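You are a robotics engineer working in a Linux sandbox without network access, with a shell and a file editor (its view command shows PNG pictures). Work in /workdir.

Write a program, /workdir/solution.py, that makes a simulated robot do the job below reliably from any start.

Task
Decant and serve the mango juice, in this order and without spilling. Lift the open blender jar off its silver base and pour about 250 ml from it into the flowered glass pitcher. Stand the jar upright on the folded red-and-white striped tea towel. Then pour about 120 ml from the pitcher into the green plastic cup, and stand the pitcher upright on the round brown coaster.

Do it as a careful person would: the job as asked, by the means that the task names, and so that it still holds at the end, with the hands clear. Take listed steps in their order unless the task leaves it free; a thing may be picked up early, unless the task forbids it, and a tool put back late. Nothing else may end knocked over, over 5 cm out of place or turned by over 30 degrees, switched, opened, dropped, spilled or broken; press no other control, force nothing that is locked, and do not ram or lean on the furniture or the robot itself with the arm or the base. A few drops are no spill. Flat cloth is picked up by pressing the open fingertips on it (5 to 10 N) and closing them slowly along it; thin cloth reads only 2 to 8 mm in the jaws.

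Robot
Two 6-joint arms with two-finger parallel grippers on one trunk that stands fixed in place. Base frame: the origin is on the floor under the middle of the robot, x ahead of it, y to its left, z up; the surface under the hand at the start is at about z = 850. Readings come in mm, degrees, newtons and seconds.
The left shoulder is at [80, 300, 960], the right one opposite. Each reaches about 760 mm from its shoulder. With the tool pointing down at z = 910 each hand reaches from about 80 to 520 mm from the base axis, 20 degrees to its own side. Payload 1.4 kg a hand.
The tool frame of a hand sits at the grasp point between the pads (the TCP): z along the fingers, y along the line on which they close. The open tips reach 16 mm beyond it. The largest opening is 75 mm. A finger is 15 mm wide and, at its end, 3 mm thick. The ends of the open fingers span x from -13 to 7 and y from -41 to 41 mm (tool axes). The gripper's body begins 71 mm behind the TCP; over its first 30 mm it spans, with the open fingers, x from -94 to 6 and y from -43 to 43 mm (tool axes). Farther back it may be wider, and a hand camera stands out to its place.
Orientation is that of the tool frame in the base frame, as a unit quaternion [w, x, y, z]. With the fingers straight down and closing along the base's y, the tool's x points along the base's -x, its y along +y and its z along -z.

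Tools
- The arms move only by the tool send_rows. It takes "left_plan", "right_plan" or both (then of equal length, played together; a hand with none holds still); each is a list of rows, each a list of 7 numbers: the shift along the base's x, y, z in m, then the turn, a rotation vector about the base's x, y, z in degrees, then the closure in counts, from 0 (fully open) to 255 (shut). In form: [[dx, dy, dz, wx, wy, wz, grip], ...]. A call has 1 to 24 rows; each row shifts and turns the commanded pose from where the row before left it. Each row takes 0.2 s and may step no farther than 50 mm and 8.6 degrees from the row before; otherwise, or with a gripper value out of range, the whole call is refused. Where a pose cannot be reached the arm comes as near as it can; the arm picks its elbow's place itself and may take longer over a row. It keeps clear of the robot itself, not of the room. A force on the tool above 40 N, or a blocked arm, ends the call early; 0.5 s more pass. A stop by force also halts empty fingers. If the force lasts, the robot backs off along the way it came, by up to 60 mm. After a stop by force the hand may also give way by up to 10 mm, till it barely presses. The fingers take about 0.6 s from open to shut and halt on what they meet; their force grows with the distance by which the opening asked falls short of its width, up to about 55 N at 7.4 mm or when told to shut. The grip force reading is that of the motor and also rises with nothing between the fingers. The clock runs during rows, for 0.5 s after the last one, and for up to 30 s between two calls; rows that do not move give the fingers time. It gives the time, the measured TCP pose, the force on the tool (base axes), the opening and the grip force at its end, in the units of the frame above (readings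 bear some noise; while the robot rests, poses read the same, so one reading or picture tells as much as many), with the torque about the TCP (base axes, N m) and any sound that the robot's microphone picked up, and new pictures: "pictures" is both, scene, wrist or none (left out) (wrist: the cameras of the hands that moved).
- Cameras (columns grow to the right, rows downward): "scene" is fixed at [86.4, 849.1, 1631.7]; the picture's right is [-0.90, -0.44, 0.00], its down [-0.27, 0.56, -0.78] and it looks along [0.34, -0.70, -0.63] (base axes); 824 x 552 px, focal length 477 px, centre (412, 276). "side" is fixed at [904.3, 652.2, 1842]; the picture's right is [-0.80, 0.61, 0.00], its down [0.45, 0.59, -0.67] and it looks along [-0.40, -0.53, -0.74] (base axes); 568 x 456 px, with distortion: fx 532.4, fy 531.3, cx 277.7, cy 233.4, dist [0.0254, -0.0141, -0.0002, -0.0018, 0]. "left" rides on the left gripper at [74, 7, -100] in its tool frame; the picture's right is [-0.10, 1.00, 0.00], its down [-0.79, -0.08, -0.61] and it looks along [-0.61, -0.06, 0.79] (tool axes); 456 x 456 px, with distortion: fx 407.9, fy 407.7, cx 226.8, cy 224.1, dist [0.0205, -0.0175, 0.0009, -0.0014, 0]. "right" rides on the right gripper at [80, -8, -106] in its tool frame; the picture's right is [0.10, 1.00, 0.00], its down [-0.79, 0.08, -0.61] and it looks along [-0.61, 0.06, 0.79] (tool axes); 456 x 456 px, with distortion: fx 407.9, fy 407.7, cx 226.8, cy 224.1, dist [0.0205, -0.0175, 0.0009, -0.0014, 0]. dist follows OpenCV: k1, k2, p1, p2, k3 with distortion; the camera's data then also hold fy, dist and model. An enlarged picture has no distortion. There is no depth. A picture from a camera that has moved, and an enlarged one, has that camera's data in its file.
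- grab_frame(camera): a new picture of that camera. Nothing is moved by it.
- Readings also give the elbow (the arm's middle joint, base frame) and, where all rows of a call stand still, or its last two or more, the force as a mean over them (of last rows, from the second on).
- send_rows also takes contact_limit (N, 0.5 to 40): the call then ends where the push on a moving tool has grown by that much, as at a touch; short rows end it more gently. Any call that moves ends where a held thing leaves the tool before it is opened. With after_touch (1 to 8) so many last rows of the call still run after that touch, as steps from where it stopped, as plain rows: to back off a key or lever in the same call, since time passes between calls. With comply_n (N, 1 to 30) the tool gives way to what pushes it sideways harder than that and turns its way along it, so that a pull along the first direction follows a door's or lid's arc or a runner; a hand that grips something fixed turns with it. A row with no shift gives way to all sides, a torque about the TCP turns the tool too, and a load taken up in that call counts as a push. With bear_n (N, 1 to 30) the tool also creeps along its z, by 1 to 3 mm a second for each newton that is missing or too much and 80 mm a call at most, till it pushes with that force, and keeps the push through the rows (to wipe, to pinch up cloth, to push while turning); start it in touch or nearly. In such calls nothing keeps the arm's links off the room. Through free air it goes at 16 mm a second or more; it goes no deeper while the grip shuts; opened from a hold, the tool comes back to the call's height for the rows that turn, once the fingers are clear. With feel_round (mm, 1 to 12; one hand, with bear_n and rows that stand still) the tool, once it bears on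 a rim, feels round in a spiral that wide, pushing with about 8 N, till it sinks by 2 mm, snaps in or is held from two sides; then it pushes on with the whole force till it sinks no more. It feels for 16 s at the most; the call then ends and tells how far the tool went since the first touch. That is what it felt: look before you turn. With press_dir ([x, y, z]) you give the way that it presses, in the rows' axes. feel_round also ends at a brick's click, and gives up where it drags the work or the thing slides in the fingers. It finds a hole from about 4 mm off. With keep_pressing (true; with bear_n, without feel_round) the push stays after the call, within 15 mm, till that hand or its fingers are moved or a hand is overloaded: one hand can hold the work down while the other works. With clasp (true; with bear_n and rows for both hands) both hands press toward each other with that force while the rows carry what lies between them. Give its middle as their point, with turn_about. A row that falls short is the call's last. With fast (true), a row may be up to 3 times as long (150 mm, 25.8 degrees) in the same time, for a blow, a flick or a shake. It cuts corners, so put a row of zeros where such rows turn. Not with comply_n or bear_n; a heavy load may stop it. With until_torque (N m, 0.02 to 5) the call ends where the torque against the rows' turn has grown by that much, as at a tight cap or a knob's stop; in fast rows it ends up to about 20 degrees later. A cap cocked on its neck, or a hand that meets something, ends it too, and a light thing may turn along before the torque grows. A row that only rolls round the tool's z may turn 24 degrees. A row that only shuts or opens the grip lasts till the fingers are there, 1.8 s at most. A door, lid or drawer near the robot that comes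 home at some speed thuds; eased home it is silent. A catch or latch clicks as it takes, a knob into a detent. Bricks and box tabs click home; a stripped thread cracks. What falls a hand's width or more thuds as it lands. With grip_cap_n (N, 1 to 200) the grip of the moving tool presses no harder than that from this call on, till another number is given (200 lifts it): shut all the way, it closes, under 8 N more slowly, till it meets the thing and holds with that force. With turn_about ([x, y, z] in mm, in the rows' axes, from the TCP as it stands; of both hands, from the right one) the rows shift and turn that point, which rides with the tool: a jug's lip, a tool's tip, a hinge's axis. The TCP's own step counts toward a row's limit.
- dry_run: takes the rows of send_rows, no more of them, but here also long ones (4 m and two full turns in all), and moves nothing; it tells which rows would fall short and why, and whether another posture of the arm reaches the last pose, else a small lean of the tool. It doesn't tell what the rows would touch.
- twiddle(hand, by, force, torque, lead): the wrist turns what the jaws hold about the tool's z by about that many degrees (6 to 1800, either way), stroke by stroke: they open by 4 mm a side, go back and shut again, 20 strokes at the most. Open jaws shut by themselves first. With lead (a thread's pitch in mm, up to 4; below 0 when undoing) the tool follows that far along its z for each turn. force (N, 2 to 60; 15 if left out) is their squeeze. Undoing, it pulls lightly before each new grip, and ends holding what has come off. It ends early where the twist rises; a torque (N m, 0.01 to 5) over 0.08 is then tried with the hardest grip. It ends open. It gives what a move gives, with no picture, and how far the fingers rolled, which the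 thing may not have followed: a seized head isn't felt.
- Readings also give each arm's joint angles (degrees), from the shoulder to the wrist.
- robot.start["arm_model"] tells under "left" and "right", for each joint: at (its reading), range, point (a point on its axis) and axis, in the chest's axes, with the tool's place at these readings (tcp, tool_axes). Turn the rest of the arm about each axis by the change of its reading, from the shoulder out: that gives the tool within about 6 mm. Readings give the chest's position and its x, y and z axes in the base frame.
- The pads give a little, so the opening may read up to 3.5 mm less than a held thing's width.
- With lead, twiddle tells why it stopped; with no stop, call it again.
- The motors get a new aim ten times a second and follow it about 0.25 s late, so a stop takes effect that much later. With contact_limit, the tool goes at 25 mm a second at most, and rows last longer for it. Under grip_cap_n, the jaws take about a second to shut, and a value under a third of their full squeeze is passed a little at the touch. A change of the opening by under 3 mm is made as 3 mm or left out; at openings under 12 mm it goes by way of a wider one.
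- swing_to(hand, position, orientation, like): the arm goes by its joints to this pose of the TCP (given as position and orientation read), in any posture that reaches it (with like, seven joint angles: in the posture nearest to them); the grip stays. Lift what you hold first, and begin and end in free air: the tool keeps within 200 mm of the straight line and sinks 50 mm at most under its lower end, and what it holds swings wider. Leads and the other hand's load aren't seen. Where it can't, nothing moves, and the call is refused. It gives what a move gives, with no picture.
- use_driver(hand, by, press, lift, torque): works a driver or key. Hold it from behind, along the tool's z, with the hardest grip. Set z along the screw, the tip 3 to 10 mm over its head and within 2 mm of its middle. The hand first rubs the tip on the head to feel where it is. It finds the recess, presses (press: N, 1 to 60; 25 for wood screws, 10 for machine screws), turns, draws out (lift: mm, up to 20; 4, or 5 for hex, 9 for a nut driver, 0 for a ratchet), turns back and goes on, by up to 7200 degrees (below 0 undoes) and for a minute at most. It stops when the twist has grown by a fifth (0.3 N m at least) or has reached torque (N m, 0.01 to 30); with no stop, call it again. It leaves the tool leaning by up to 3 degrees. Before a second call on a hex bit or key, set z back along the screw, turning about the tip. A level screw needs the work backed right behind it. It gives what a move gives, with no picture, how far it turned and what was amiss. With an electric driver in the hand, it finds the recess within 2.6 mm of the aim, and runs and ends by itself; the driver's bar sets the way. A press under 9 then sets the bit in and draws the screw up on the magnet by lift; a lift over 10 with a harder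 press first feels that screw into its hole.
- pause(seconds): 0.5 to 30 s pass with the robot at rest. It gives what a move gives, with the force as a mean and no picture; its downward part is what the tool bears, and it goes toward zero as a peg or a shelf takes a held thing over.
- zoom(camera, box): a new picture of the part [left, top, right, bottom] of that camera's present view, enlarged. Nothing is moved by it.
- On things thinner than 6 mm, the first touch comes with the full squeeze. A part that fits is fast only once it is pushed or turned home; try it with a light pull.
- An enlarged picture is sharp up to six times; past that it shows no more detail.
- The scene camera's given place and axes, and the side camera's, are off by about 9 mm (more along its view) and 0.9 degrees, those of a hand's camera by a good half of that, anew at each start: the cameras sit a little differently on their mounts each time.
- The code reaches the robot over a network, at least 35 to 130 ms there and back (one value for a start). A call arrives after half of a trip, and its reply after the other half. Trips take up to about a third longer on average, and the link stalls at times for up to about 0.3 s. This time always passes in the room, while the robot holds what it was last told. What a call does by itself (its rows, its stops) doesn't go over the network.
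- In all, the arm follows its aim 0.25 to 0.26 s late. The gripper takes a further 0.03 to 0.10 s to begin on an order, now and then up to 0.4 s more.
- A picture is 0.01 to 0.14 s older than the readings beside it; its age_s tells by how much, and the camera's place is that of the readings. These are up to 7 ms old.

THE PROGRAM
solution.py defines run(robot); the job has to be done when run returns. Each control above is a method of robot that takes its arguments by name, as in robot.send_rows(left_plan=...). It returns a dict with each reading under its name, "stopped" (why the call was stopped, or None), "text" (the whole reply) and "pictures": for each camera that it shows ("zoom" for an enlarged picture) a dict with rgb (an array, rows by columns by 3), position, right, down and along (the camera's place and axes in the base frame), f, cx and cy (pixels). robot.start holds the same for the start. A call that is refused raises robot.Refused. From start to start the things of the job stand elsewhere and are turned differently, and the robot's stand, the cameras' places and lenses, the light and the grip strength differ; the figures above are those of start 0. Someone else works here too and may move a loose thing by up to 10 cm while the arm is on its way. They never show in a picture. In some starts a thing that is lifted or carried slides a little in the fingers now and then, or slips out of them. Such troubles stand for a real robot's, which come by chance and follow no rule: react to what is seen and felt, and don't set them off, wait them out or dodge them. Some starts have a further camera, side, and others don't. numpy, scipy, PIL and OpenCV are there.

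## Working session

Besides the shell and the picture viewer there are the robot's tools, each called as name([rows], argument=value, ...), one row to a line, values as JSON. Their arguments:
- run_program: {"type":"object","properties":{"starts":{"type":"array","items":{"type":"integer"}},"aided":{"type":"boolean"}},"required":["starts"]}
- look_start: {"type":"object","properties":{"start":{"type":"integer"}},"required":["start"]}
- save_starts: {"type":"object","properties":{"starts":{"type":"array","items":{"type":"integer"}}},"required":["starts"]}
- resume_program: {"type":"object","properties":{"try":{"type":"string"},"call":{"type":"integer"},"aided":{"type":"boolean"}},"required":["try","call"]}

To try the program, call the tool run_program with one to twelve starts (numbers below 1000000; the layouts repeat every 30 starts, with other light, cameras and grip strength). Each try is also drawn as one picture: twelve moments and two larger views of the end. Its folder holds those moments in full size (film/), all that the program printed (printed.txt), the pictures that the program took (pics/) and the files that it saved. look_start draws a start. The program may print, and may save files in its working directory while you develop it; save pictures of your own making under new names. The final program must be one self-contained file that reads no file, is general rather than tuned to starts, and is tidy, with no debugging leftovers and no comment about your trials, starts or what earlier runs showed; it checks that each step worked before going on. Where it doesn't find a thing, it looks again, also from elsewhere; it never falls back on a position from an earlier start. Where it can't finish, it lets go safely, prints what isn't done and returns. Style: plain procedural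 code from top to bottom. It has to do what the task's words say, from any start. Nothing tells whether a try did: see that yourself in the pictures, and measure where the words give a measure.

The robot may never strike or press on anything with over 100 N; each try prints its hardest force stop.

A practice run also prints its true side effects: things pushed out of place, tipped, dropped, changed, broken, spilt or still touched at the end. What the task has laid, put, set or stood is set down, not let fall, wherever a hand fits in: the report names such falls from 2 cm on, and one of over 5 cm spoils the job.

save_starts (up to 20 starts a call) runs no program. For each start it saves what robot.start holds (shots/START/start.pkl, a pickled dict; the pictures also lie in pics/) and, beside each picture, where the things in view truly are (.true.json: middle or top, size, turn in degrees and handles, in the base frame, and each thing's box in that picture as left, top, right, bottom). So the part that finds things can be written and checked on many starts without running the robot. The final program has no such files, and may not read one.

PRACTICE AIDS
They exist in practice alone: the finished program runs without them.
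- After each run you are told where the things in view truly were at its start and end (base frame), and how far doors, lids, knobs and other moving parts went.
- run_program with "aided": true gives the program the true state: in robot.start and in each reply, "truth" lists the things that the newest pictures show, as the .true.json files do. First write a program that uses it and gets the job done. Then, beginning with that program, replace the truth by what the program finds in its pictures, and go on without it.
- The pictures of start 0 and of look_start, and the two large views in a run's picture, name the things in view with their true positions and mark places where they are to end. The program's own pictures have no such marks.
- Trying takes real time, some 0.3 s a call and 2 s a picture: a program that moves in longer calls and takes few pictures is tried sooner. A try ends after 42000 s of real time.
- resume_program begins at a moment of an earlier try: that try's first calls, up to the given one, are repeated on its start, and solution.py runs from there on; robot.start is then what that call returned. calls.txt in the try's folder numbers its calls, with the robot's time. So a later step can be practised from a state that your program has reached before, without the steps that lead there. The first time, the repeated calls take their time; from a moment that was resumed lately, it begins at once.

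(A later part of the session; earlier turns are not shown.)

```bash
cd /workdir && cat src/e_plan.py src/f_view.py
```

```text
# ---------------------------------------------------------------- room to move

ROOMY = 9.0         # room is counted in degrees to a joint limit, or in units of 2.5 mm of gap
TIGHT = 1.5
CARRY_HEIGHT = COUNTER + 150
# From which x on unknown things may stand how high: before the survey, and after it.
UNSURVEYED = ([230, 330, 600, 680], [0, 225, 225, 390])
SURVEYED = ([510, 580], [0, 125])


def cones_of(poses):
    """The cones (x, y, z0, z1, r0, r1) that cover the given standing things."""
    rows = [[*carry(T, [[x, 0, 0]])[0, :2], T[2, 3] + z0, T[2, 3] + z1, r0, r1]
            for name, T in poses.items() for x, z0, z1, r0, r1 in BULK[name.split()[0]]]
    return np.array(rows).reshape(-1, 6)


def standing(*without):
    """The poses of all known things that no hand holds."""
    return {name: located(name) for name in S["found"]
            if name not in without and not S["parent"][name]}


def gap(points, radii, poses):
    """The least distance from balls (..., n, 3) to the given standing things."""
    least = np.full(points.shape[:-2], 500.0)
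    for x, y, z0, z1, r0, r1 in cones_of(poses):
        z = points[..., 2]
        side = np.hypot(points[..., 0] - x, points[..., 1] - y) - np.interp(z, [z0, z1], [r0, r1])
        end = np.maximum(z - z1, z0 - z)
        d = np.hypot(np.maximum(side, 0), np.maximum(end, 0)) + np.minimum(np.maximum(side, end), 0)
        least = np.minimum(least, (d - radii).min(-1))
    return least


def ball_gap(points, radii, centres, others):
    d = (points ** 2).sum(-1)[..., None] + (centres ** 2).sum(-1) - 2 * points @ centres.T
    return ((np.sqrt(np.maximum(d, 0)) - others).min(-1) - radii).min(-1)


def moving_balls(hand, q, name=None, grasp=None):
    """Balls round an arm in the postures q, and round what it holds."""
    centres, radii = arm_balls(hand, q)
    if name is None:
        return centres, radii
    points = carry(tool_at(hand, q) @ inv(grasp), skin(name))
    return np.concatenate([centres, points], -2), np.r_[radii, np.full(points.shape[-2], 3.0)]


def holding(hand):
    """What a hand holds and the tool's pose in that thing's frame, or two times None."""
    name = S[hand]["holds"]
    return (name, inv(S["pose"][name])) if name else (None, None)


def room(hand, q, poses, name=None, grasp=None, load=NO_LOAD, avoid=None):
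    """The room of an arm in the postures q among standing things and the balls to avoid."""
    centres, radii = moving_balls(hand, q, name, grasp)
    arm = len(arm_balls(hand, np.zeros(6))[1])
    clear = np.minimum(gap(centres, radii, poses), (centres[..., :arm, 2] - radii[:arm]).min(-1) - COUNTER)
    if avoid is not None:
        clear = np.minimum(clear, ball_gap(centres, radii, *avoid) - 10)
    return np.minimum(joint_room(hand, q, load), clear / 2.5)


def headroom(hand, q):
    """The room of an arm over the height up to which things may stand that are not known."""
    centres, radii = arm_balls(hand, q)
    reach, heights = S["clutter"]
    return (centres[..., 2] - radii - COUNTER - np.interp(centres[..., 0] + radii, reach, heights)).min(-1) / 2.5


def other_arm(hand):
    other = OTHER[hand]
    return moving_balls(other, S[other]["aim"], *holding(other))


def shortfall(free, enough):
    """How much room each path lacks at its worst; near its ends it needs no more than it has there."""
    t = np.linspace(0, 1, free.shape[1])
    wanted = np.minimum(enough, np.minimum(free[0, 0] + 20 * t, free[0, -1] + 20 * (1 - t)))
    return np.maximum(wanted - free, 0).max(-1)


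def way_off_blender(hand):
    """Postures that raise the held jar over the blender's collar and draw it toward the arm."""
    rise = max(top_of("blender")[2] + 6 - foot_height("jar"), 0) * UP
    inward = 60 * unit((ARM_ROOT * [1, HANDS[hand], 1] - place(located(hand))) * [1, 1, 0])
    corners = np.array([0 * UP, rise, rise + 0.2 * inward + 6 * UP, rise + inward + 24 * UP])
    return joints_for(hand, shift(*along(corners)[0].T) @ aimed(hand))


def route(hand, goal):
    """Postures that lead round all obstacles to the posture goal; a held vessel stays upright."""
    name, grasp = holding(hand)
    first = way_off_blender(hand) if name == "jar" and on_blender() else S[hand]["aim"][None]
    start, rng = first[-1], S["random"]
    t = np.linspace(0, 1, 37)
    bumps = np.stack([np.interp(t, [0, 1 / 3, 2 / 3], [0, 1, 0]), np.interp(t, [1 / 3, 2 / 3, 1], [0, 1, 0])], -1)
    for width, count in ((0, 1), (0.5, 60), (1, 150), (1.8, 300)):
        detours = bumps @ (rng.normal(size=(count, 2, 6)) * 0.6 + rng.normal(size=(count, 1, 6))) * width
        if name:
            A, B = tool_at(hand, np.stack([start, goal])) @ inv(grasp)
            vessel = nudge(A, t[:, None] * between(A, B) + detours * [50, 50, 40, 0, 0, 12])
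            q = joints_for(hand, vessel @ grasp)
        else:
            q = start + t[:, None] * (goal - start) + detours * [16, 18, 18, 20, 16, 10]
        lack = shortfall(room(hand, q, standing(), name, grasp, S[hand]["load"], other_arm(hand)), ROOMY)
        lack = np.maximum(lack, shortfall(headroom(hand, q), 0))
        if name:
            lowest = min(A[2, 3], B[2, 3], CARRY_HEIGHT) - 5
            lack = np.maximum(lack, (lowest - vessel[..., 2, 3].min(-1)) / 2.5)
        best = np.argmin(size(np.diff(q, axis=1)).sum(-1) + 100 * lack)
        if lack[best] < 1 + 2 * width:
            return np.vstack([first[:-1], q[best]])
    raise GiveUp(f"no free way for the {hand} arm")


# ---------------------------------------------------------------- choosing grasps and poses

YAWS = np.arange(-180, 180, 7.5)


def way_in(grasp):
    """Tool poses that lead to a grasp: from behind a handle, or from above the rim."""
    share = np.linspace(1, 0, 5)
    if grasp[2, 3] > 190:
        return shift(z=45 * share) @ grasp
    back = -62 * unit(grasp[:3, 2] * [1, 1, 0])
    return shift(back[0] * share, back[1] * share, 14 * share) @ grasp


def way_out(grasp):
    """The way back from a grasp; the fingers dip, which lifts the camera off the counter."""
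    dip = max(np.degrees(np.arcsin(grasp[2, 2])) + 8, 0)
    return way_in(grasp)[::-1] @ turn("y", np.linspace(0, dip, 5))


def pick_room(hand, name, poses, grasp, around, lift):
    """The room for taking a vessel that stands at any of the poses."""
    free = room(hand, joints_for(hand, poses[..., None, :, :] @ way_in(grasp)[::2]), around).min(-1)
    raised = shift(z=np.array([0, lift])) @ poses[..., None, :, :] @ grasp
    loaded = joint_room(hand, joints_for(hand, raised), load_of(name, grasp)).min(-1)
    return np.minimum(free, loaded)


def eased(held, planned, share):
    """A grasp that makes up for a share of a slide by letting the vessel lean on its foot's edge."""
    lean = between(held, planned)[3:5]
    return nudge(np.eye(4), np.multiply.outer(share, np.r_[0, 0, size(lean), lean, 0])) @ held


def pour_tools(name, mouth, yaw, tilts, held, planned):
    """The tool's poses for pouring; the nearer upright, the more the vessel may lean."""
    return pouring(name, mouth, yaw, tilts) @ eased(held, planned, np.clip(1 - tilts / 55, 0, 1))


def pour_room(hand, name, grasp, planned, mouth, around):
    """For each of YAWS, the room for tilting a vessel over a mouth."""
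    tilts = np.array([0, 25, 50, 65, 75, 85, POUR_PATH[name][-1, 0]])
    q = joints_for(hand, pour_tools(name, mouth, YAWS[:, None], tilts, grasp, planned))
    free = joint_room(hand, q).min(-1)
    near = free > 0
    free[near] = room(hand, q[near], around, name, grasp, load_of(name, grasp, 30)).min(-1)
    return free


def stand_room(hand, name, grasp, spot, around, yaws=YAWS):
    """For each of the yaws, the room for standing a vessel on a spot and drawing the hand off."""
    down = upright(spot, yaws)
    q = joints_for(hand, shift(z=np.array([0, 60, CARRY_HEIGHT - spot[2]])) @ down[:, None] @ grasp)
    free = room(hand, q, around, name, grasp).min(-1)
    free = np.minimum(free, joint_room(hand, q, load_of(name, grasp)).min(-1) + 10)
    return np.minimum(free, room(hand, joints_for(hand, down @ way_out(grasp)[-1]), around)) + 1


def best_yaw(free, near, yaws=YAWS):
    """The yaw with enough room that is the least turn away from the yaw near."""
    turned = np.abs((yaws - near + 180) % 360 - 180)
    k = np.argmax(np.minimum(free, 2 * ROOMY) - turned / 30)
    if free[k] < -2:
        raise GiveUp("the place is out of reach or too crowded")
    return yaws[k]


def on_blender():
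    return size(place(located("jar") - located("blender"))[:2]) < 50


def lift_of(name):
    return 22.0 if name == "jar" and on_blender() else CARRY_HEIGHT - COUNTER


def around_later(name):
    """The things that will stand round a vessel when its turn comes."""
    around = standing(name, "towel", "coaster")
    if name == "pitcher" and on_blender():
        around["jar"] = upright(top_of("towel"), 90)
    return around


def serving_options(name, into, onto):
    """Each (hand, grasp, room for the pour and for standing the vessel down afterwards)."""
    around, options = around_later(name), []
    for hand in HANDS:
        for grasp in handle_grasps(name):
            free = stand_room(hand, name, grasp, top_of(onto), around).max()
            if free > 0 and into:
                free = min(free, pour_room(hand, name, grasp, grasp, top_of(into), around).max())
            options.append((hand, grasp, free))
    return options


def grasp_rooms(name, poses, options, ignore=()):
    """The room of each option (first axis) for a vessel that stands at each of the poses."""
    around = {k: T for k, T in around_later(name).items() if k not in ignore}
    return np.array([np.minimum(free, pick_room(hand, name, poses, grasp, around, lift_of(name)))
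                     if free > 0 else np.full(poses.shape[:-2], free - 50.0)
                     for hand, grasp, free in options])


def liking(options):
    """Better is a nearly level grasp that turns the spout toward the other hand's camera."""
    return np.array([-4 * abs(grasp[2, 2] + 0.1) - 3 * (grasp[1, 2] * HANDS[hand] > 0)
                     for hand, grasp, _ in options])


def choose_grasp(name, options, ignore=()):
    """The hand and the handle grasp with the most room, and that room."""
    free = grasp_rooms(name, located(name), options, ignore)
    k = np.argmax(np.minimum(free, 1.6 * ROOMY) + liking(options))
    return options[k][0], options[k][1], free[k]


def choose_shift(options, keep_clear):
    """How to move the pitcher by its rim: its handle within easy reach, clear of some balls."""
    now = located("pitcher")
    dx, dy, dyaw = grid([0, -40, -80, -120], [-60, 0, 60], np.arange(-105, 106, 15))
    moves = np.stack([dx, dy, 0 * dx, 0 * dx, 0 * dx, dyaw], -1)
    ways = nudge(now, moves[:, None] * np.linspace(0, 1, 6)[:, None])
    around = standing("pitcher")
    clear = gap(carry(ways, skin("pitcher")), 0.0, around)
    clear = np.minimum(clear[:, -1], clear[:, 1:].min(-1) + 10) / 2.5
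    on_counter = ways[:, -1, 0, 3] > min(place(located(k))[0] for k in ("cup", "coaster")) + 40
    gain = (np.minimum(grasp_rooms("pitcher", ways[:, -1], options), ROOMY) + liking(options)[:, None]).max(0)
    if keep_clear is not None:
        beside = gap(carry(inv(ways[:, -1]), keep_clear[0]), keep_clear[1], {"pitcher": np.eye(4)})
        gain = np.minimum(gain, beside / 2.5)
    gain = np.where(on_counter | (dx == 0), gain, -99) - np.hypot(dx, dy) / 80 - np.abs(dyaw) / 60
    best = (-np.inf,)
    for hand in HANDS:
        for grasp in rim_grasps():
            start = pick_room(hand, "pitcher", now, grasp, around, 20)
            if start < TIGHT:
                continue
            q = joints_for(hand, shift(z=15) @ ways @ grasp)
            free = room(hand, q, around, load=load_of("pitcher", grasp)).min(-1)
            free = np.minimum(np.minimum(free, start), clear)
            score = gain + 2 * np.minimum(free - 0.7 * ROOMY, 0) - 12 * grasp[2, 2]
            score[free < TIGHT] = -np.inf
            if score.max() > best[0]:
                best = (score.max(), hand, grasp, ways[np.argmax(score), -1])
    if len(best) == 1:
        raise GiveUp("the pitcher is out of reach")
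    return best[1:]


def swept(hand, tools, name=None, grasp=None):
    """The balls that an arm passes through in the given tool poses."""
    centres, radii = moving_balls(hand, joints_for(hand, tools), name, grasp)
    return centres.reshape(-1, 3), np.tile(radii, len(tools))


# ---------------------------------------------------------------- pictures and viewpoints

# The inner and the outer edge of a finger as its camera sees them, y counted outward from the pad.
FINGER_EDGES = (np.array([(-1.8, 0.3, 17.7), (-15.5, 0.1, 3), (-33.8, 1.2, -18.1), (-52, 2.4, -38)]),
                np.array([(6.1, 2, 19.8), (6.2, 7.2, -10.7), (7.4, 24.2, -54.9)]))
PALM = np.array([[8, -70, -62], [8, 70, -62], [8, 70, -95], [8, -70, -95]])


def finger_edges(side, width):
    return [(edge + [0, width / 2, 0]) * [1, side, 1] for edge in FINGER_EDGES]


def project(view, points):
    """Pixels of points given in the camera's frame."""
    return points[..., :2] / np.maximum(points[..., 2:], 1) * view["f"] + [view["cx"], view["cy"]]


def own_fingers(view, hand, width):
    """A mask of where a hand hides the view of its own camera."""
    mask = np.zeros(view["size"][::-1], np.uint8)
    parts = [PALM]
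    for side in (1, -1):
        inner, outer = finger_edges(side, width)
        parts.append(np.vstack([inner, inner[-1] - [30, 0, 36], outer[-1] - [0, 0, 25], outer[::-1]]))
    for part in parts:
        cv2.fillPoly(mask, [project(view, carry(inv(S["pose"][hand + " camera"]), part)).astype(np.int32)], 1)
    return mask


def screen_of(name, T):
    z, radii = np.array(SCREEN[name], float).T
    return carry(T, z[:, None] * UP), radii


def blockers(*without):
    """Balls round the arms and the things that may hide something from a camera."""
    arms = [arm_balls(hand, posture(hand)) for hand in HANDS if hand not in without]
    things = [screen_of(name, located(name)) for name in S["found"] if name in SCREEN and name not in without]
    return together((np.zeros((0, 3)), []), *arms, *things)


def hidden(eye, points, balls):
    """Which points (n, 3) lie behind a ball as seen from each eye (..., 3)."""
    rays, offsets = points - eye[..., None, :], balls[0] - eye[..., None, :]
    along = unit(rays) @ np.swapaxes(offsets, -1, -2)
    aside = (offsets ** 2).sum(-1)[..., None, :] - along ** 2
    return ((aside < balls[1] ** 2) & (along > 0) & (along < size(rays)[..., None] - balls[1] / 2)).any(-1)


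def in_sight(camera, poses, points, balls):
    """Which points a camera would see from each of the poses."""
    lens = S["lens"][camera]
    local = carry(inv(poses), points)
    pixels = project(lens, local).astype(int)
    seen = (local[..., 2] > 50) & (pixels > 12).all(-1) & (pixels < lens["size"] - 12).all(-1)
    if camera in HANDS:
        pixels = np.clip(pixels, 0, lens["size"] - 1)
        seen &= own_fingers(lens, camera, 75)[pixels[..., 1], pixels[..., 0]] == 0
    return seen & ~hidden(place(poses), points, balls)


def viewpoints(hand, points, elevation, distance, balls, avoid):
    """The best few tool poses from which a hand's camera sees the points past the balls."""
    rng, root = S["random"], ARM_ROOT * [1, HANDS[hand], 1]
    trials = rng.uniform([60, -520, -40, -125, -18, -9], [600, 520, 560, 125, 6, 9], (9000, 6))
    for step in (30, 15, 8):
        eyes = root + trials[:, :3]
        ray = points.mean(0) - eyes
        rise = np.degrees(np.arcsin(-unit(ray)[:, 2]))
        cameras = (upright(eyes, np.degrees(np.arctan2(ray[:, 1], ray[:, 0]))) @ turn("y", 90 + rise)
                   @ turn("z", 90 + trials[:, 3]) @ turn("x", trials[:, 4]) @ turn("y", trials[:, 5]))
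        tools = cameras @ inv(S["pose"][hand + " camera"])
        q = joints_for(hand, tools)
        score = -abs(rise - elevation) / 40 - 0.8 * np.log(size(ray) / distance) ** 2
        score -= size(q - S[hand]["aim"]) / 1500 + size(trials[:, 4:] + [6, 0]) / 150
        wrist = carry(tools, WRIST_IN_TOOL[None])[:, 0] - root
        free = (joint_room(hand, q) > 5) & (headroom(hand, q) > 0) & (size(wrist[:, :2]) > 130) & (wrist[:, 0] > 0)
        keep = np.flatnonzero(free)[np.argsort(-score[free])][:900]
        clear = [room(hand, part, standing(), avoid=(avoid[0], avoid[1] + 20)) > 5
                 for part in np.array_split(q[keep], 12)]
        keep = keep[np.concatenate(clear)]
        keep = keep[np.argsort(-score[keep] - 2.5 * in_sight(hand, cameras[keep], points, balls).mean(-1))][:40]
        kept = trials[keep]
        trials = np.repeat(kept, 30, 0) + rng.normal(size=(30 * len(kept), 6)) * step * [1, 1, 1, 0.6, 0.15, 0.15]
        trials = np.vstack([kept, trials])
    return tools[keep[::7]]


def snap(camera, points=None, margin=30.0):
    """A picture from a camera, enlarged round the given points; None if they are out of view."""
    lens = S["lens"][camera]
    low, high = np.zeros(2), lens["size"]
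    if points is not None:
        local = carry(inv(located(camera + " camera")), points)
        pixels = project(lens, local)
        pad = margin * lens["f"] / max(local[:, 2].mean(), 50)
        low, high = np.clip([pixels.min(0) - pad, pixels.max(0) + pad], 0, lens["size"])
        if (high - low).min() < 25:
            return None
    reply = S["robot"].zoom(camera=camera, box=[int(v) for v in (*low, *high)])
    view = reply["pictures"]["zoom"]
    return dict(view, camera=camera, size=np.array(view["rgb"].shape[1::-1]), read=S["read"],
                widths={hand: S[hand]["width"] for hand in HANDS})


def outline_of(*names):
    return np.concatenate([carry(located(name), skin(name)) for name in names])


def fixed_cameras():
    return [camera for camera in S["lens"] if camera not in HANDS]


def pictures(cameras, *names, margin=100.0):
    """Pictures of the things from those of the cameras that have some of them in sight."""
    points = outline_of(*names)
    views = [snap(camera, points, margin) for camera in cameras
             if in_sight(camera, located(camera + " camera"), points, blockers(camera, *names)).mean() > 0.04]
    return [view for view in views if view]
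```

```bash
cd /workdir && cat src/g_see.py
```

```text
# ---------------------------------------------------------------- the outlines of the things

# The outer profile (radius, z) of each round thing.
PROFILE = {
    "jar": [(50.6, 6), (50.5, 36), (51.4, 48), (55.8, 78), (59.8, 167), (62.8, 225)],
    "pitcher": [(69, 16), (69.7, 26), (67.6, 40), (56.7, 92), (47.1, 137), (42.7, 167), (43.7, 187), (48.6, 205)],
    "cup": [(27.7, 0), (36.5, 98)],
    "glass": [(33, 3), (34, 123)],
}
# Circles (radius, z, radius of the rounding, side from which the far half shows or 0 for both).
CIRCLES = {
    "jar": [(62.5, 232, 0, 0), (49.6, 35.5, 0, -1), (49.7, 0, 0, -1)],
    "pitcher": [(57.2, 11.2, 11.2, -1), (45.2, 140.7, 0, 0), (50.2, 213.6, 2.2, 0), (50.2, 213.6, -2.2, 0)],
    "cup": [(35.9, 100, 0, 1), (28.2, 0, 0, -1)],
    "glass": [(34, 125, 0, 0), (33, 0, 0, 0)],
    "coaster": [(50, 6, 0, 0)],
}
SPOUT = {"jar": (5, 0.87), "pitcher": (8.7, 0.73)}
# Handles: the middle line (x, z), and the section's half thickness, half width and corner radius.
HANDLE = {
    "jar": [(x, z, thick, 10.6, 2.3) for x, z, thick in [
        (58, 72.7, 5.5), (80, 73.6, 5.5), (91.3, 79, 6.2), (99.2, 90, 6.8), (104.1, 117, 6.6), (106.5, 157, 6.6),
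        (107.2, 192, 6.6), (106, 207.7, 6.6), (98.8, 217.6, 6.7), (86.6, 224, 6.6), (68, 224.7, 5.3)]],
    "pitcher": [(x, z, r, r, r) for x, z, r in [
        (85.8, 86, 6), (88.5, 118, 6.9), (90.2, 152, 8), (88.3, 171, 8.8), (82.3, 183, 9.1), (70, 189, 9.4), (48, 189, 10)]],
}
TOWEL = np.array([(78, 78, 9), (-78, 78, 9), (-78, -78, 9), (78, -78, 9), (78, 78, 9)])
STEP = 4.0          # between the points of an outline


def along(corners, axes=3):
    """Evenly spaced points on a broken line and its direction; further columns are interpolated."""
    corners = np.asarray(corners, float)
    way = np.r_[0, np.cumsum(size(np.diff(corners[:, :axes], axis=0)))]
    at = np.linspace(0, way[-1], int(way[-1] / STEP) + 2)
    points = np.stack([np.interp(at, way, c) for c in corners.T], -1)
    return (points[1:] + points[:-1]) / 2, unit(np.diff(points[:, :axes], axis=0))


def circle(r, z, spout):
    """Points and directions round a thing; near the top they take in the spout."""
    points = ring(r, z, int(2 * np.pi * r / STEP))
    if spout and z > 200:
        out, begin = spout
        points[:, 0] -= out * np.clip((-points[:, 0] / r - begin) / (1 - begin), 0, 1) ** 2
    return points, unit(np.roll(points, -1, 0) - np.roll(points, 1, 0))


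def outline(name, eye):
    """The edges of a thing as seen from eyes (..., 3) in its frame: points, directions, visible."""
    eye, parts, (name, *body_only) = eye[..., None, :], [], name.split()
    far, bearing = size(eye[..., :2]), np.arctan2(eye[..., 1], eye[..., 0])
    if name in PROFILE:
        (r, z), (dr, dz) = (a.T for a in along(PROFILE[name]))
        cosine = (r + (eye[..., 2] - z) * dr / dz) / far
        for side in (1, -1):
            a = bearing + side * np.arccos(np.clip(cosine, -1, 1))
            out = np.stack([np.cos(a), np.sin(a), 0 * a], -1)
            parts.append((out * r[:, None] + z[:, None] * UP, out * dr[:, None] + dz[:, None] * UP, abs(cosine) < 0.9))
    for r, z, rounding, open_side in CIRCLES.get(name, []):
        points, ahead = (a[::2] if abs(rounding) > 1 and z > 200 else a for a in circle(r, z, None if body_only else SPOUT.get(name)))
        near = (unit(points[:, :2]) * unit(eye[..., :2] - points[:, :2])).sum(-1) > 0.1
        seen = near | (open_side * (eye[..., 2] - z) >= 0) & (rounding < 5)
        parts.append((points + rounding * unit(np.cross(ahead, eye - points)), ahead, seen))
    if name in HANDLE and not body_only:
        line, ahead = along(np.insert(HANDLE[name], 1, 0, 1))
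        points, (thick, wide, corner) = line[:, :3], line.T[3:, :, None]
        across, aside = ahead[:, ::-1] * [1, 0, -1], unit(np.cross(ahead, points - eye))
        reach = (corner * aside + (thick - corner) * np.tanh(8 * (aside * across).sum(-1))[..., None] * across
                 + (wide - corner) * np.tanh(8 * aside[..., 1:2]) * [0, 1, 0])
        ray = unit(eye - points)
        flat = unit(ray[..., :2])
        behind = (abs(points[:, 0] * flat[..., 1]) < 45) & (flat[..., 0] < 0) & (name == "pitcher")
        seen = (abs((ray * ahead).sum(-1)) < 0.93) & ~behind
        parts += [(points + side * reach, ahead, seen) for side in (1, -1)]
    if name == "towel":
        parts.append((*along(TOWEL), True))
    if name == "fingers":
        parts += [(*along(edge), True) for side in (1, -1) for edge in finger_edges(side, 75)]
    return joined(parts, eye.shape[:-2])


def joined(parts, lead):
    return [np.concatenate([np.broadcast_to(part[k], lead + part[0].shape[-2:][:2 - k // 2]) for part in parts], len(lead))
            for k in range(3)]


def drawn(view, name, T):
    """The outline for poses T in the camera's frame: points, pixels, angles of the normals, visible."""
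    points, ahead, seen = outline(name, place(inv(T)))
    pixels, onward = (project(view, carry(T, points + k * ahead)) for k in (0, 0.5))
    points = carry(T, points)
    step = onward - pixels
    seen = seen & (points[..., 2] > 30) & (pixels > 2).all(-1) & (pixels < view["size"] - 2).all(-1)
    seen &= size(step) * points[..., 2] > 0.15 * view["f"]
    return points, pixels, np.arctan2(step[..., 0], -step[..., 1]), seen


# ---------------------------------------------------------------- edges and colours in a picture

BINS = 12           # directions of edges
SHIFT = 12          # cells by which each trial outline is slid about
SLIDES = np.stack(grid(*[np.arange(-SHIFT, SHIFT + 1)] * 2)[::-1], -1)
# Hue and its range, least and most saturation, least brightness, and the gaps to close.
COLOUR = {
    "jar": (35, 10, 0.35, 1, 0.4, 2),
    "cup": (126, 22, 0.25, 1, 0.08, 2),
    "coaster": (31, 9, 0.27, 0.65, 0.35, 3),
    "towel": (2, 14, 0.4, 1, 0.1, 11),
}


def edge_keys(pixels, angles, weight):
    return np.concatenate([pixels, weight * np.stack([np.cos(2 * angles), np.sin(2 * angles)], -1)], -1)


def find_edges(image):
    """Pixels and normal angles of a picture's edges, down to the faint ones of glass."""
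    image = np.atleast_3d(cv2.GaussianBlur(image.astype(np.float32), (0, 0), 1.3))
    gx, gy = np.atleast_3d(cv2.Sobel(image, -1, 1, 0), cv2.Sobel(image, -1, 0, 1))
    xx, yy, xy = (gx * gx).sum(-1), (gy * gy).sum(-1), (gx * gy).sum(-1)
    angle, strength = 0.5 * np.arctan2(2 * xy, xx - yy), np.sqrt(np.hypot(xx - yy, 2 * xy))
    y, x = np.indices(angle.shape, np.float32)
    c, s = np.cos(angle), np.sin(angle)
    ahead, back, *beside = (cv2.remap(strength, x + k * c, y + k * s, cv2.INTER_LINEAR) for k in (1, -1, 3, -3))
    grain = max(np.percentile(strength[::3, ::3], 25), 1.5)
    keep = (strength > ahead) & (strength >= back) & (strength - 0.7 * np.minimum(*beside) > 2.6 * grain)
    _, label, stats, _ = cv2.connectedComponentsWithStats(keep.astype(np.uint8))
    keep &= stats[label, cv2.CC_STAT_AREA] >= 9
    peak = (ahead - back)[keep] / (2 * (2 * strength - ahead - back)[keep])
    return np.stack([x[keep] + peak * c[keep], y[keep] + peak * s[keep]], -1) + 0.5, angle[keep]


def white_of(rgb):
    """The colour that a camera gives to the white counter and walls."""
    pixels = rgb[::3, ::3].reshape(-1, 3).astype(float)
    pixels = pixels[(pixels.min(1) > 0.72 * pixels.max(1)) & (pixels.max(1) < 250)]
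    return np.median(pixels[pixels.sum(1) >= np.median(pixels.sum(1))], 0)


def disc(radius):
    return cv2.getStructuringElement(cv2.MORPH_ELLIPSE, (2 * max(int(radius), 1) + 1,) * 2)


def coloured(view, name, scale):
    """A mask of the patches of a thing's colour, for scale pixels to a millimetre."""
    hue, hue_range, palest, deepest, darkest, gaps = COLOUR[name]
    balanced = (view["rgb"] / S["lens"][view["camera"]]["white"]).astype(np.float32)
    h, s, v = cv2.split(cv2.cvtColor(cv2.GaussianBlur(balanced, (0, 0), 1.2), cv2.COLOR_RGB2HSV))
    mask = (abs((h - hue + 180) % 360 - 180) < hue_range) & (s > palest) & (s < deepest) & (v > darkest)
    mask = cv2.morphologyEx(mask.astype(np.uint8), cv2.MORPH_CLOSE, disc(gaps * scale))
    return cv2.morphologyEx(mask, cv2.MORPH_OPEN, disc(4 * scale))


def covered_in(view, name, depth):
    """A mask of where the arms and the opaque things hide a thing at this depth."""
    camera = view["camera"]
    covered = np.zeros(view["size"][::-1], np.uint8)
    if name != "fingers":
        centres, radii = blockers(camera, name)
        centres = carry(inv(located(camera + " camera")), centres)
        for centre, radius in zip(centres, 0.9 * radii):
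            if 10 < centre[2] < depth + 20 and size(centre[:2]) < 2.5 * centre[2]:
                cv2.circle(covered, project(view, centre).astype(int).tolist(), int(radius * view["f"] / centre[2]), 1, -1)
        if camera in HANDS:
            covered |= cv2.dilate(own_fingers(view, camera, view["widths"][camera]), disc(view["f"] / 100))
    return covered > 0


def prepared(view, name, depth):
    """A view with the edges that serve to fit a thing at this depth."""
    covered = covered_in(view, name, depth)
    if name in ("towel", "coaster"):
        pixels, angles = find_edges(255 * coloured(view, name, view["f"] / depth))
    else:
        pixels, angles = view["all edges"] = view.get("all edges") or find_edges(view["rgb"])
    free = ~covered[tuple(pixels.astype(int).T[::-1])]
    return dict(view, covered=covered, edges=(pixels[free], angles[free]))


def evidence(view, cell):
    """Maps, with cells of so many pixels, of how much an edge of each direction stands out."""
    pixels, angles = view["edges"]
    w, h = (view["size"] / cell).astype(int) + 1
    hits = np.zeros((h, w, BINS), np.float32)
    x, y = (pixels / cell).astype(int).T
    for side in (-0.6, 0, 0.6):
        hits[y, x, np.round(angles * BINS / np.pi + side).astype(int) % BINS] = 1
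    near, around = cv2.GaussianBlur(hits, (0, 0), 1.0), cv2.blur(hits, (21, 21))
    maps = np.log(0.35 + 0.65 * near / (around + 0.015))
    maps[cv2.resize(view["covered"].astype(np.uint8), (w, h), interpolation=cv2.INTER_NEAREST) > 0] = 0
    return np.ascontiguousarray(np.moveaxis(maps, -1, 0))


def cells_of(pixels, angles, cell):
    x, y = (pixels / cell).astype(int).T
    return np.round(angles * BINS / np.pi).astype(int) % BINS, y, x


# ---------------------------------------------------------------- fitting an outline to a picture

TRUST = 0.2         # neighbouring points of an outline tell much the same


def slopes(view, T, points, angles):
    """How many pixels each point moves along its normal as the pose T is nudged."""
    normal = np.stack([np.cos(angles), np.sin(angles)], -1)
    g = np.c_[normal, -(normal * points[:, :2]).sum(-1) / points[:, 2]] * view["f"] / points[:, 2:]
    return np.c_[g, np.radians(np.cross(points - place(T), g))]


def slid(view, name, poses, cell):
    """For the outline at each pose, its support at each of the SLIDES."""
    maps = np.pad(evidence(view, cell), ((0, 0), (SHIFT, SHIFT), (SHIFT, SHIFT)))
    windows = np.lib.stride_tricks.sliding_window_view(maps, (2 * SHIFT + 1,) * 2, (1, 2))
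    scores = []
    for pixels, angles, seen in zip(*drawn(view, name, poses)[1:]):
        scores.append(windows[cells_of(pixels[seen][::2], angles[seen][::2], cell)].sum(0).ravel())
    return 2 * TRUST * np.array(scores)


def search(view, name, T, cov, scale):
    """The likeliest few nudges of T: outlines drawn at random from cov, each slid over the edges."""
    points, _, angles, seen = drawn(view, name, T)
    if seen.sum() > 30:
        points, angles = points[seen], angles[seen]
    cell, root = max(2.0 * scale, 1.5), np.linalg.cholesky(cov)
    B = slopes(view, T, np.stack([points.mean(0)] * 2), np.array([0, np.pi / 2])) @ root / cell
    back = np.linalg.pinv(B).T
    bending = slopes(view, T, points, angles) @ root @ (np.eye(6) - B.T @ back) / cell / np.sqrt(len(points))
    trials = np.maximum(np.r_[np.linalg.svd(bending, compute_uv=False) * 1.5, np.linalg.svd(B, compute_uv=False) / 5], 1)
    draws = S["random"].normal(size=(int(min(16 * trials.prod(), 700)), 6)) * 1.1
    draws[0] = 0
    drift = draws @ B.T
    draws -= (drift * np.minimum(1, 0.6 * SHIFT / np.maximum(size(drift), 1e-6))[:, None]) @ back
    scores = slid(view, name, nudge(T, draws @ root.T), cell)
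    scores -= 0.5 * ((draws[:, None] + SLIDES @ back) ** 2).sum(-1)
    found = ((draws + SLIDES[scores.argmax(1)] @ back) @ root.T)[np.argsort(-scores.max(1))]
    marks = project(view, carry(nudge(T, found) @ inv(T), points[::10]))
    best, apart = [], np.ones(len(found), bool)
    while len(best) < 4 and apart.any():
        best.append(np.argmax(apart))
        apart &= size(marks - marks[best[-1]]).mean(-1) > 2 * cell
    return found[best]


def refine(view, name, T, cov, scale, d, tree):
    """Pull the outline of the pose nudge(T, d) onto the edges."""
    for reach in scale * np.array([4, 3, 3, 2, 2, 1.5, 1.2, 1]):
        points, pixels, angles, seen = drawn(view, name, nudge(T, d))
        seen[seen] = ~view["covered"][tuple(pixels[seen].astype(int).T[::-1])]
        points, pixels, angles = points[seen], pixels[seen], angles[seen]
        distance, nearest = tree.query(edge_keys(pixels, angles, 5 * scale))
        off = ((view["edges"][0][nearest] - pixels) * np.stack([np.cos(angles), np.sin(angles)], -1)).sum(-1)
        weight = np.exp(-0.25 * (distance / (reach + scale)) ** 2 - 0.15 * (off / reach) ** 2)
        weight *= np.sqrt(TRUST) / max(reach / 2, scale)
        J = slopes(view, nudge(T, d), points, angles) * weight[:, None]
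        rhs = off * weight + J @ d
        d = np.linalg.solve(J.T @ J + inv(cov), J.T @ rhs)
    return dict(d=d, J=J, rhs=rhs, pixels=pixels, angles=angles)


def match(view, name, T, cov):
    """The best fit round the pose T in the camera's frame: its score, nudge d and equations J d = rhs."""
    points, _, _, seen = drawn(view, name, T)
    scale = view["f"] / np.median(points[seen, 2] if seen.any() else np.maximum(points[:, 2], 200))
    fits = [dict(score=0.0, share=0.0, points=0)]
    if len(view["edges"][1]) > 20:
        fine = max(scale, 1.0)
        tree, maps = cKDTree(edge_keys(*view["edges"], 5 * fine)), evidence(view, fine)
        fits = [refine(view, name, T, cov, fine, d, tree) for d in search(view, name, T, cov, scale)]
        for fit in fits:
            support = maps[cells_of(fit["pixels"], fit["angles"], fine)]
            fit.update(score=TRUST * support.sum() - 0.5 * fit["d"] @ inv(cov) @ fit["d"],
                       share=(support > 0).sum() / max(len(support), 20), points=len(support))
    return max(fits, key=lambda fit: fit["score"])


# ---------------------------------------------------------------- finding and following the things

SEEN, SURE = 4.0, 10.0      # scores of a fit near the expected place, and of one away from it
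MODEL_ERROR = spread(0.7, 0.35)
SLIDE = ([12, 3, 12], [4, 9, 4])        # how far a vessel may shift and turn in the jaws, in the tool's axes
SWING = ([12, 4, 12], [9, 6, 6])        # and how far it may be from one of the poses that it can swing to
WORKTOP = np.array([[280, -800], [860, 700]])       # where things are looked for


def fit_to(view, name, shape, more=0.0):
    """Fit a shape where a thing is believed to be, with more doubt about that."""
    T, H = seen_from(view["camera"] + " camera", name)
    middle = carry(T, [[0, 0, HEIGHT.get(shape.split()[0], 0) / 2]])[0]
    cov = H @ S["cov"] @ H.T + H[:, block(name)] @ (more * np.ones((6, 6))) @ H[:, block(name)].T + MODEL_ERROR
    if middle[2] < 50 or (not np.any(more) and drawn(view, shape, T)[3].sum() < 15):
        return dict(score=0.0, share=0.0, points=0)
    return dict(match(prepared(view, shape.split()[0], middle[2]), shape, T, cov), H=H)


def take_fit(fit):
    """Update what is known by a fit if that is good enough; gives its score, else 0."""
    if fit["score"] < SEEN or fit["points"] < 15:
        return 0.0
    Q, R = np.linalg.qr(fit["J"])
    correct(R @ fit["H"], Q.T @ fit["rhs"], np.eye(6) + R @ MODEL_ERROR @ R.T)
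    return fit["score"]


def check_fingers(hand):
    """Learn from its open fingers how a hand's camera sits on its mount."""
    fit = fit_to(snap(hand), hand, "fingers")
    if fit["share"] > 0.6:
        take_fit(fit)


def on_plane(view, pixels, z):
    """Where the rays through the pixels meet the height z."""
    C = located(view["camera"] + " camera")
    rays = np.c_[(pixels - [view["cx"], view["cy"]]) / view["f"], np.ones(len(pixels))] @ C[:3, :3].T
    return place(C) + rays * (z - C[2, 3]) / np.minimum(rays[:, 2:], -0.01)


def leads(view, name, area, foot):
    """Places in the area where a picture suggests a thing, by its colour or else by its outline."""
    C = located(view["camera"] + " camera")
    spots = np.stack(grid(*[np.arange(low, high, 30.0) for low, high in area.T], [foot]), -1)
    middle = HEIGHT[name] * (0.23 if name == "jar" else 0.5)
    local = carry(inv(C), spots + middle * UP)
    pixels = project(view, local)
    keep = (local[:, 2] > 150) & (pixels > 0).all(-1) & (pixels < view["size"]).all(-1)
    if not keep.any():
        return []
    depth = np.median(local[keep, 2])
    scale = view["f"] / depth
    if name in COLOUR:
        _, _, stats, centres = cv2.connectedComponentsWithStats(coloured(view, name, scale))
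        areas = stats[1:, cv2.CC_STAT_AREA] / scale ** 2
        pixels = centres[1:][np.argsort(-areas)[:np.count_nonzero(areas > 900)]]
    else:
        cell = max(2.5 * scale, 1.5)
        scores = slid(prepared(view, name, depth), name + " body", inv(C) @ upright(spots[keep], 0), cell)
        order = np.argsort(-scores.max(1))[:np.count_nonzero(scores.max(1) > 3)]
        pixels = (pixels[keep] + cell * SLIDES[scores.argmax(1)])[order]
    places = []
    for point in on_plane(view, pixels, foot + middle) - middle * UP:
        inside = (point[:2] > area[0]).all() and (point[:2] < area[1]).all()
        if inside and all(size(point - other) > 40 for other in places):
            places.append(point)
    return places[:6 if name != "pitcher" else 2]


def through(views):
    """Go through earlier pictures, each with the arms as they were then."""
    now = S["read"]
    for view in views:
        S["read"] = view["read"]
        yield view
    S["read"] = now


def candidates(name, views, area, foot):
    """Each (score, place) at which the pictures show a thing of this kind, the best first."""
    sightings, groups = [], []
    for view in through(views):
        for point in leads(view, name, area, foot):
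            believe("trial", upright(point, 0), standing_spread(15, 25 if name == "towel" else 1))
            fit = fit_to(view, "trial", name + " body")
            if fit["score"] > SEEN:
                dx = S["cov"] @ fit["H"].T @ np.linalg.solve(fit["H"] @ S["cov"] @ fit["H"].T + MODEL_ERROR, fit["d"])
                sightings.append((fit["score"], *place(located("trial", dx))))
    sightings = np.array(sorted(sightings, reverse=True)).reshape(-1, 4)
    while len(sightings):
        near = size(sightings[:, 1:] - sightings[0, 1:]) < 50
        scores = sightings[near, 0]
        groups.append((scores.max() + 0.5 * (scores - SEEN).sum(), np.average(sightings[near, 1:], 0, scores)))
        sightings = sightings[~near]
    return sorted(groups, key=lambda group: -group[0])


def pin(name, point, views):
    """Take a thing to stand near a point, and refine that by the pictures."""
    believe(name, upright(point, 0), standing_spread(18, 25 if name == "towel" else 1))
    S["found"] += [] if name in S["found"] else [name]
    for view in through(views):
        take_fit(fit_to(view, name, name.split()[0] + " body"))


def find_handle(name, views, expected=None):
    """Turn a standing vessel to where the pictures show its handle; tells whether that is clear."""
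    yaws = np.arange(0, 360, 3.0)
    votes = np.zeros(len(yaws))
    if expected is not None:
        votes += 4 * np.cos(np.radians(yaws + yaw_of(located(name)) - expected))
    for view in through(views):
        T = seen_from(view["camera"] + " camera", name)[0]
        if drawn(view, name, T)[3].sum() > 100:
            depth = carry(T, [100 * UP])[0, 2]
            scores = slid(prepared(view, name, depth), name, T @ turn("z", yaws), max(1.5 * view["f"] / depth, 1.2))
            votes += scores[:, size(SLIDES) < 1.5].max(1)
    best = yaws[np.argmax(votes)]
    S["pose"][name] = S["pose"][name] @ turn("z", best)
    doubt(name, standing_spread(1, 6))
    for view in through(views):
        take_fit(fit_to(view, name, name))
    return votes.max() - votes[abs((yaws - best + 180) % 360 - 180) > 25].max() > SURE


def find_again(name, views):
    """Look for a standing thing round the place where it was; tells whether it is there."""
    before = located(name)
    found = candidates(name, views, place(before)[:2] + np.array([[-150], [150]]), before[2, 3])
    if not found or found[0][0] < 1.4 * SURE:
        return False
    pin(name, found[0][1], views)
    if name in HANDLE:
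        find_handle(name, views, yaw_of(before))
    return True


def find_in_jaws(name, views, least):
    """Look for a held vessel that has swung far round in the jaws; tells whether it scores the least there."""
    poses = turn("y", np.arange(-26, 53, 13)) @ inv(S[S["parent"][name]]["grasp"])
    before, scores = S["pose"][name], []
    for pose in poses:
        S["pose"][name] = pose
        scores.append([fit_to(view, name, name, grip_spread(name, *SWING))["score"] for view in views])
    totals = np.maximum(scores, 0).sum(-1)
    S["pose"][name] = poses[np.argmax(totals)] if totals.max() > least else before
    if totals.max() > least:
        doubt(name, grip_spread(name, *SWING))
        for k in np.argsort(scores[np.argmax(totals)])[::-1]:
            take_fit(fit_to(views[k], name, name))
    return totals.max() > least


def recognised(name, views):
    """Follow a thing in the pictures, also if it has slid in the jaws or has been moved."""
    held, total = S["parent"][name], 0.0
    for view in views:
        fit = fit_to(view, name, name)
        if fit["share"] < 0.8 or fit["score"] < SURE:
            more = grip_spread(name, *SLIDE) if held else standing_spread(50, 20)
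            other = fit_to(view, name, name, more)
            if held and other["score"] > max(fit["score"] + 3, SEEN if view["camera"] == held else SURE):
                doubt(name, more)
                fit = other
            elif not held and other["score"] > max(fit["score"] + 6, SURE) and find_again(name, views):
                return True
        total += take_fit(fit)
    if held:
        return (total < SURE and find_in_jaws(name, views, total + SURE)) or total > 0
    return total > 0 or find_again(name, views)


def look(cameras, *names):
    """Take a picture of the things with each camera; gives those of them that were seen."""
    views = pictures(cameras, *names)
    return [name for name in names if views and recognised(name, views)]
```

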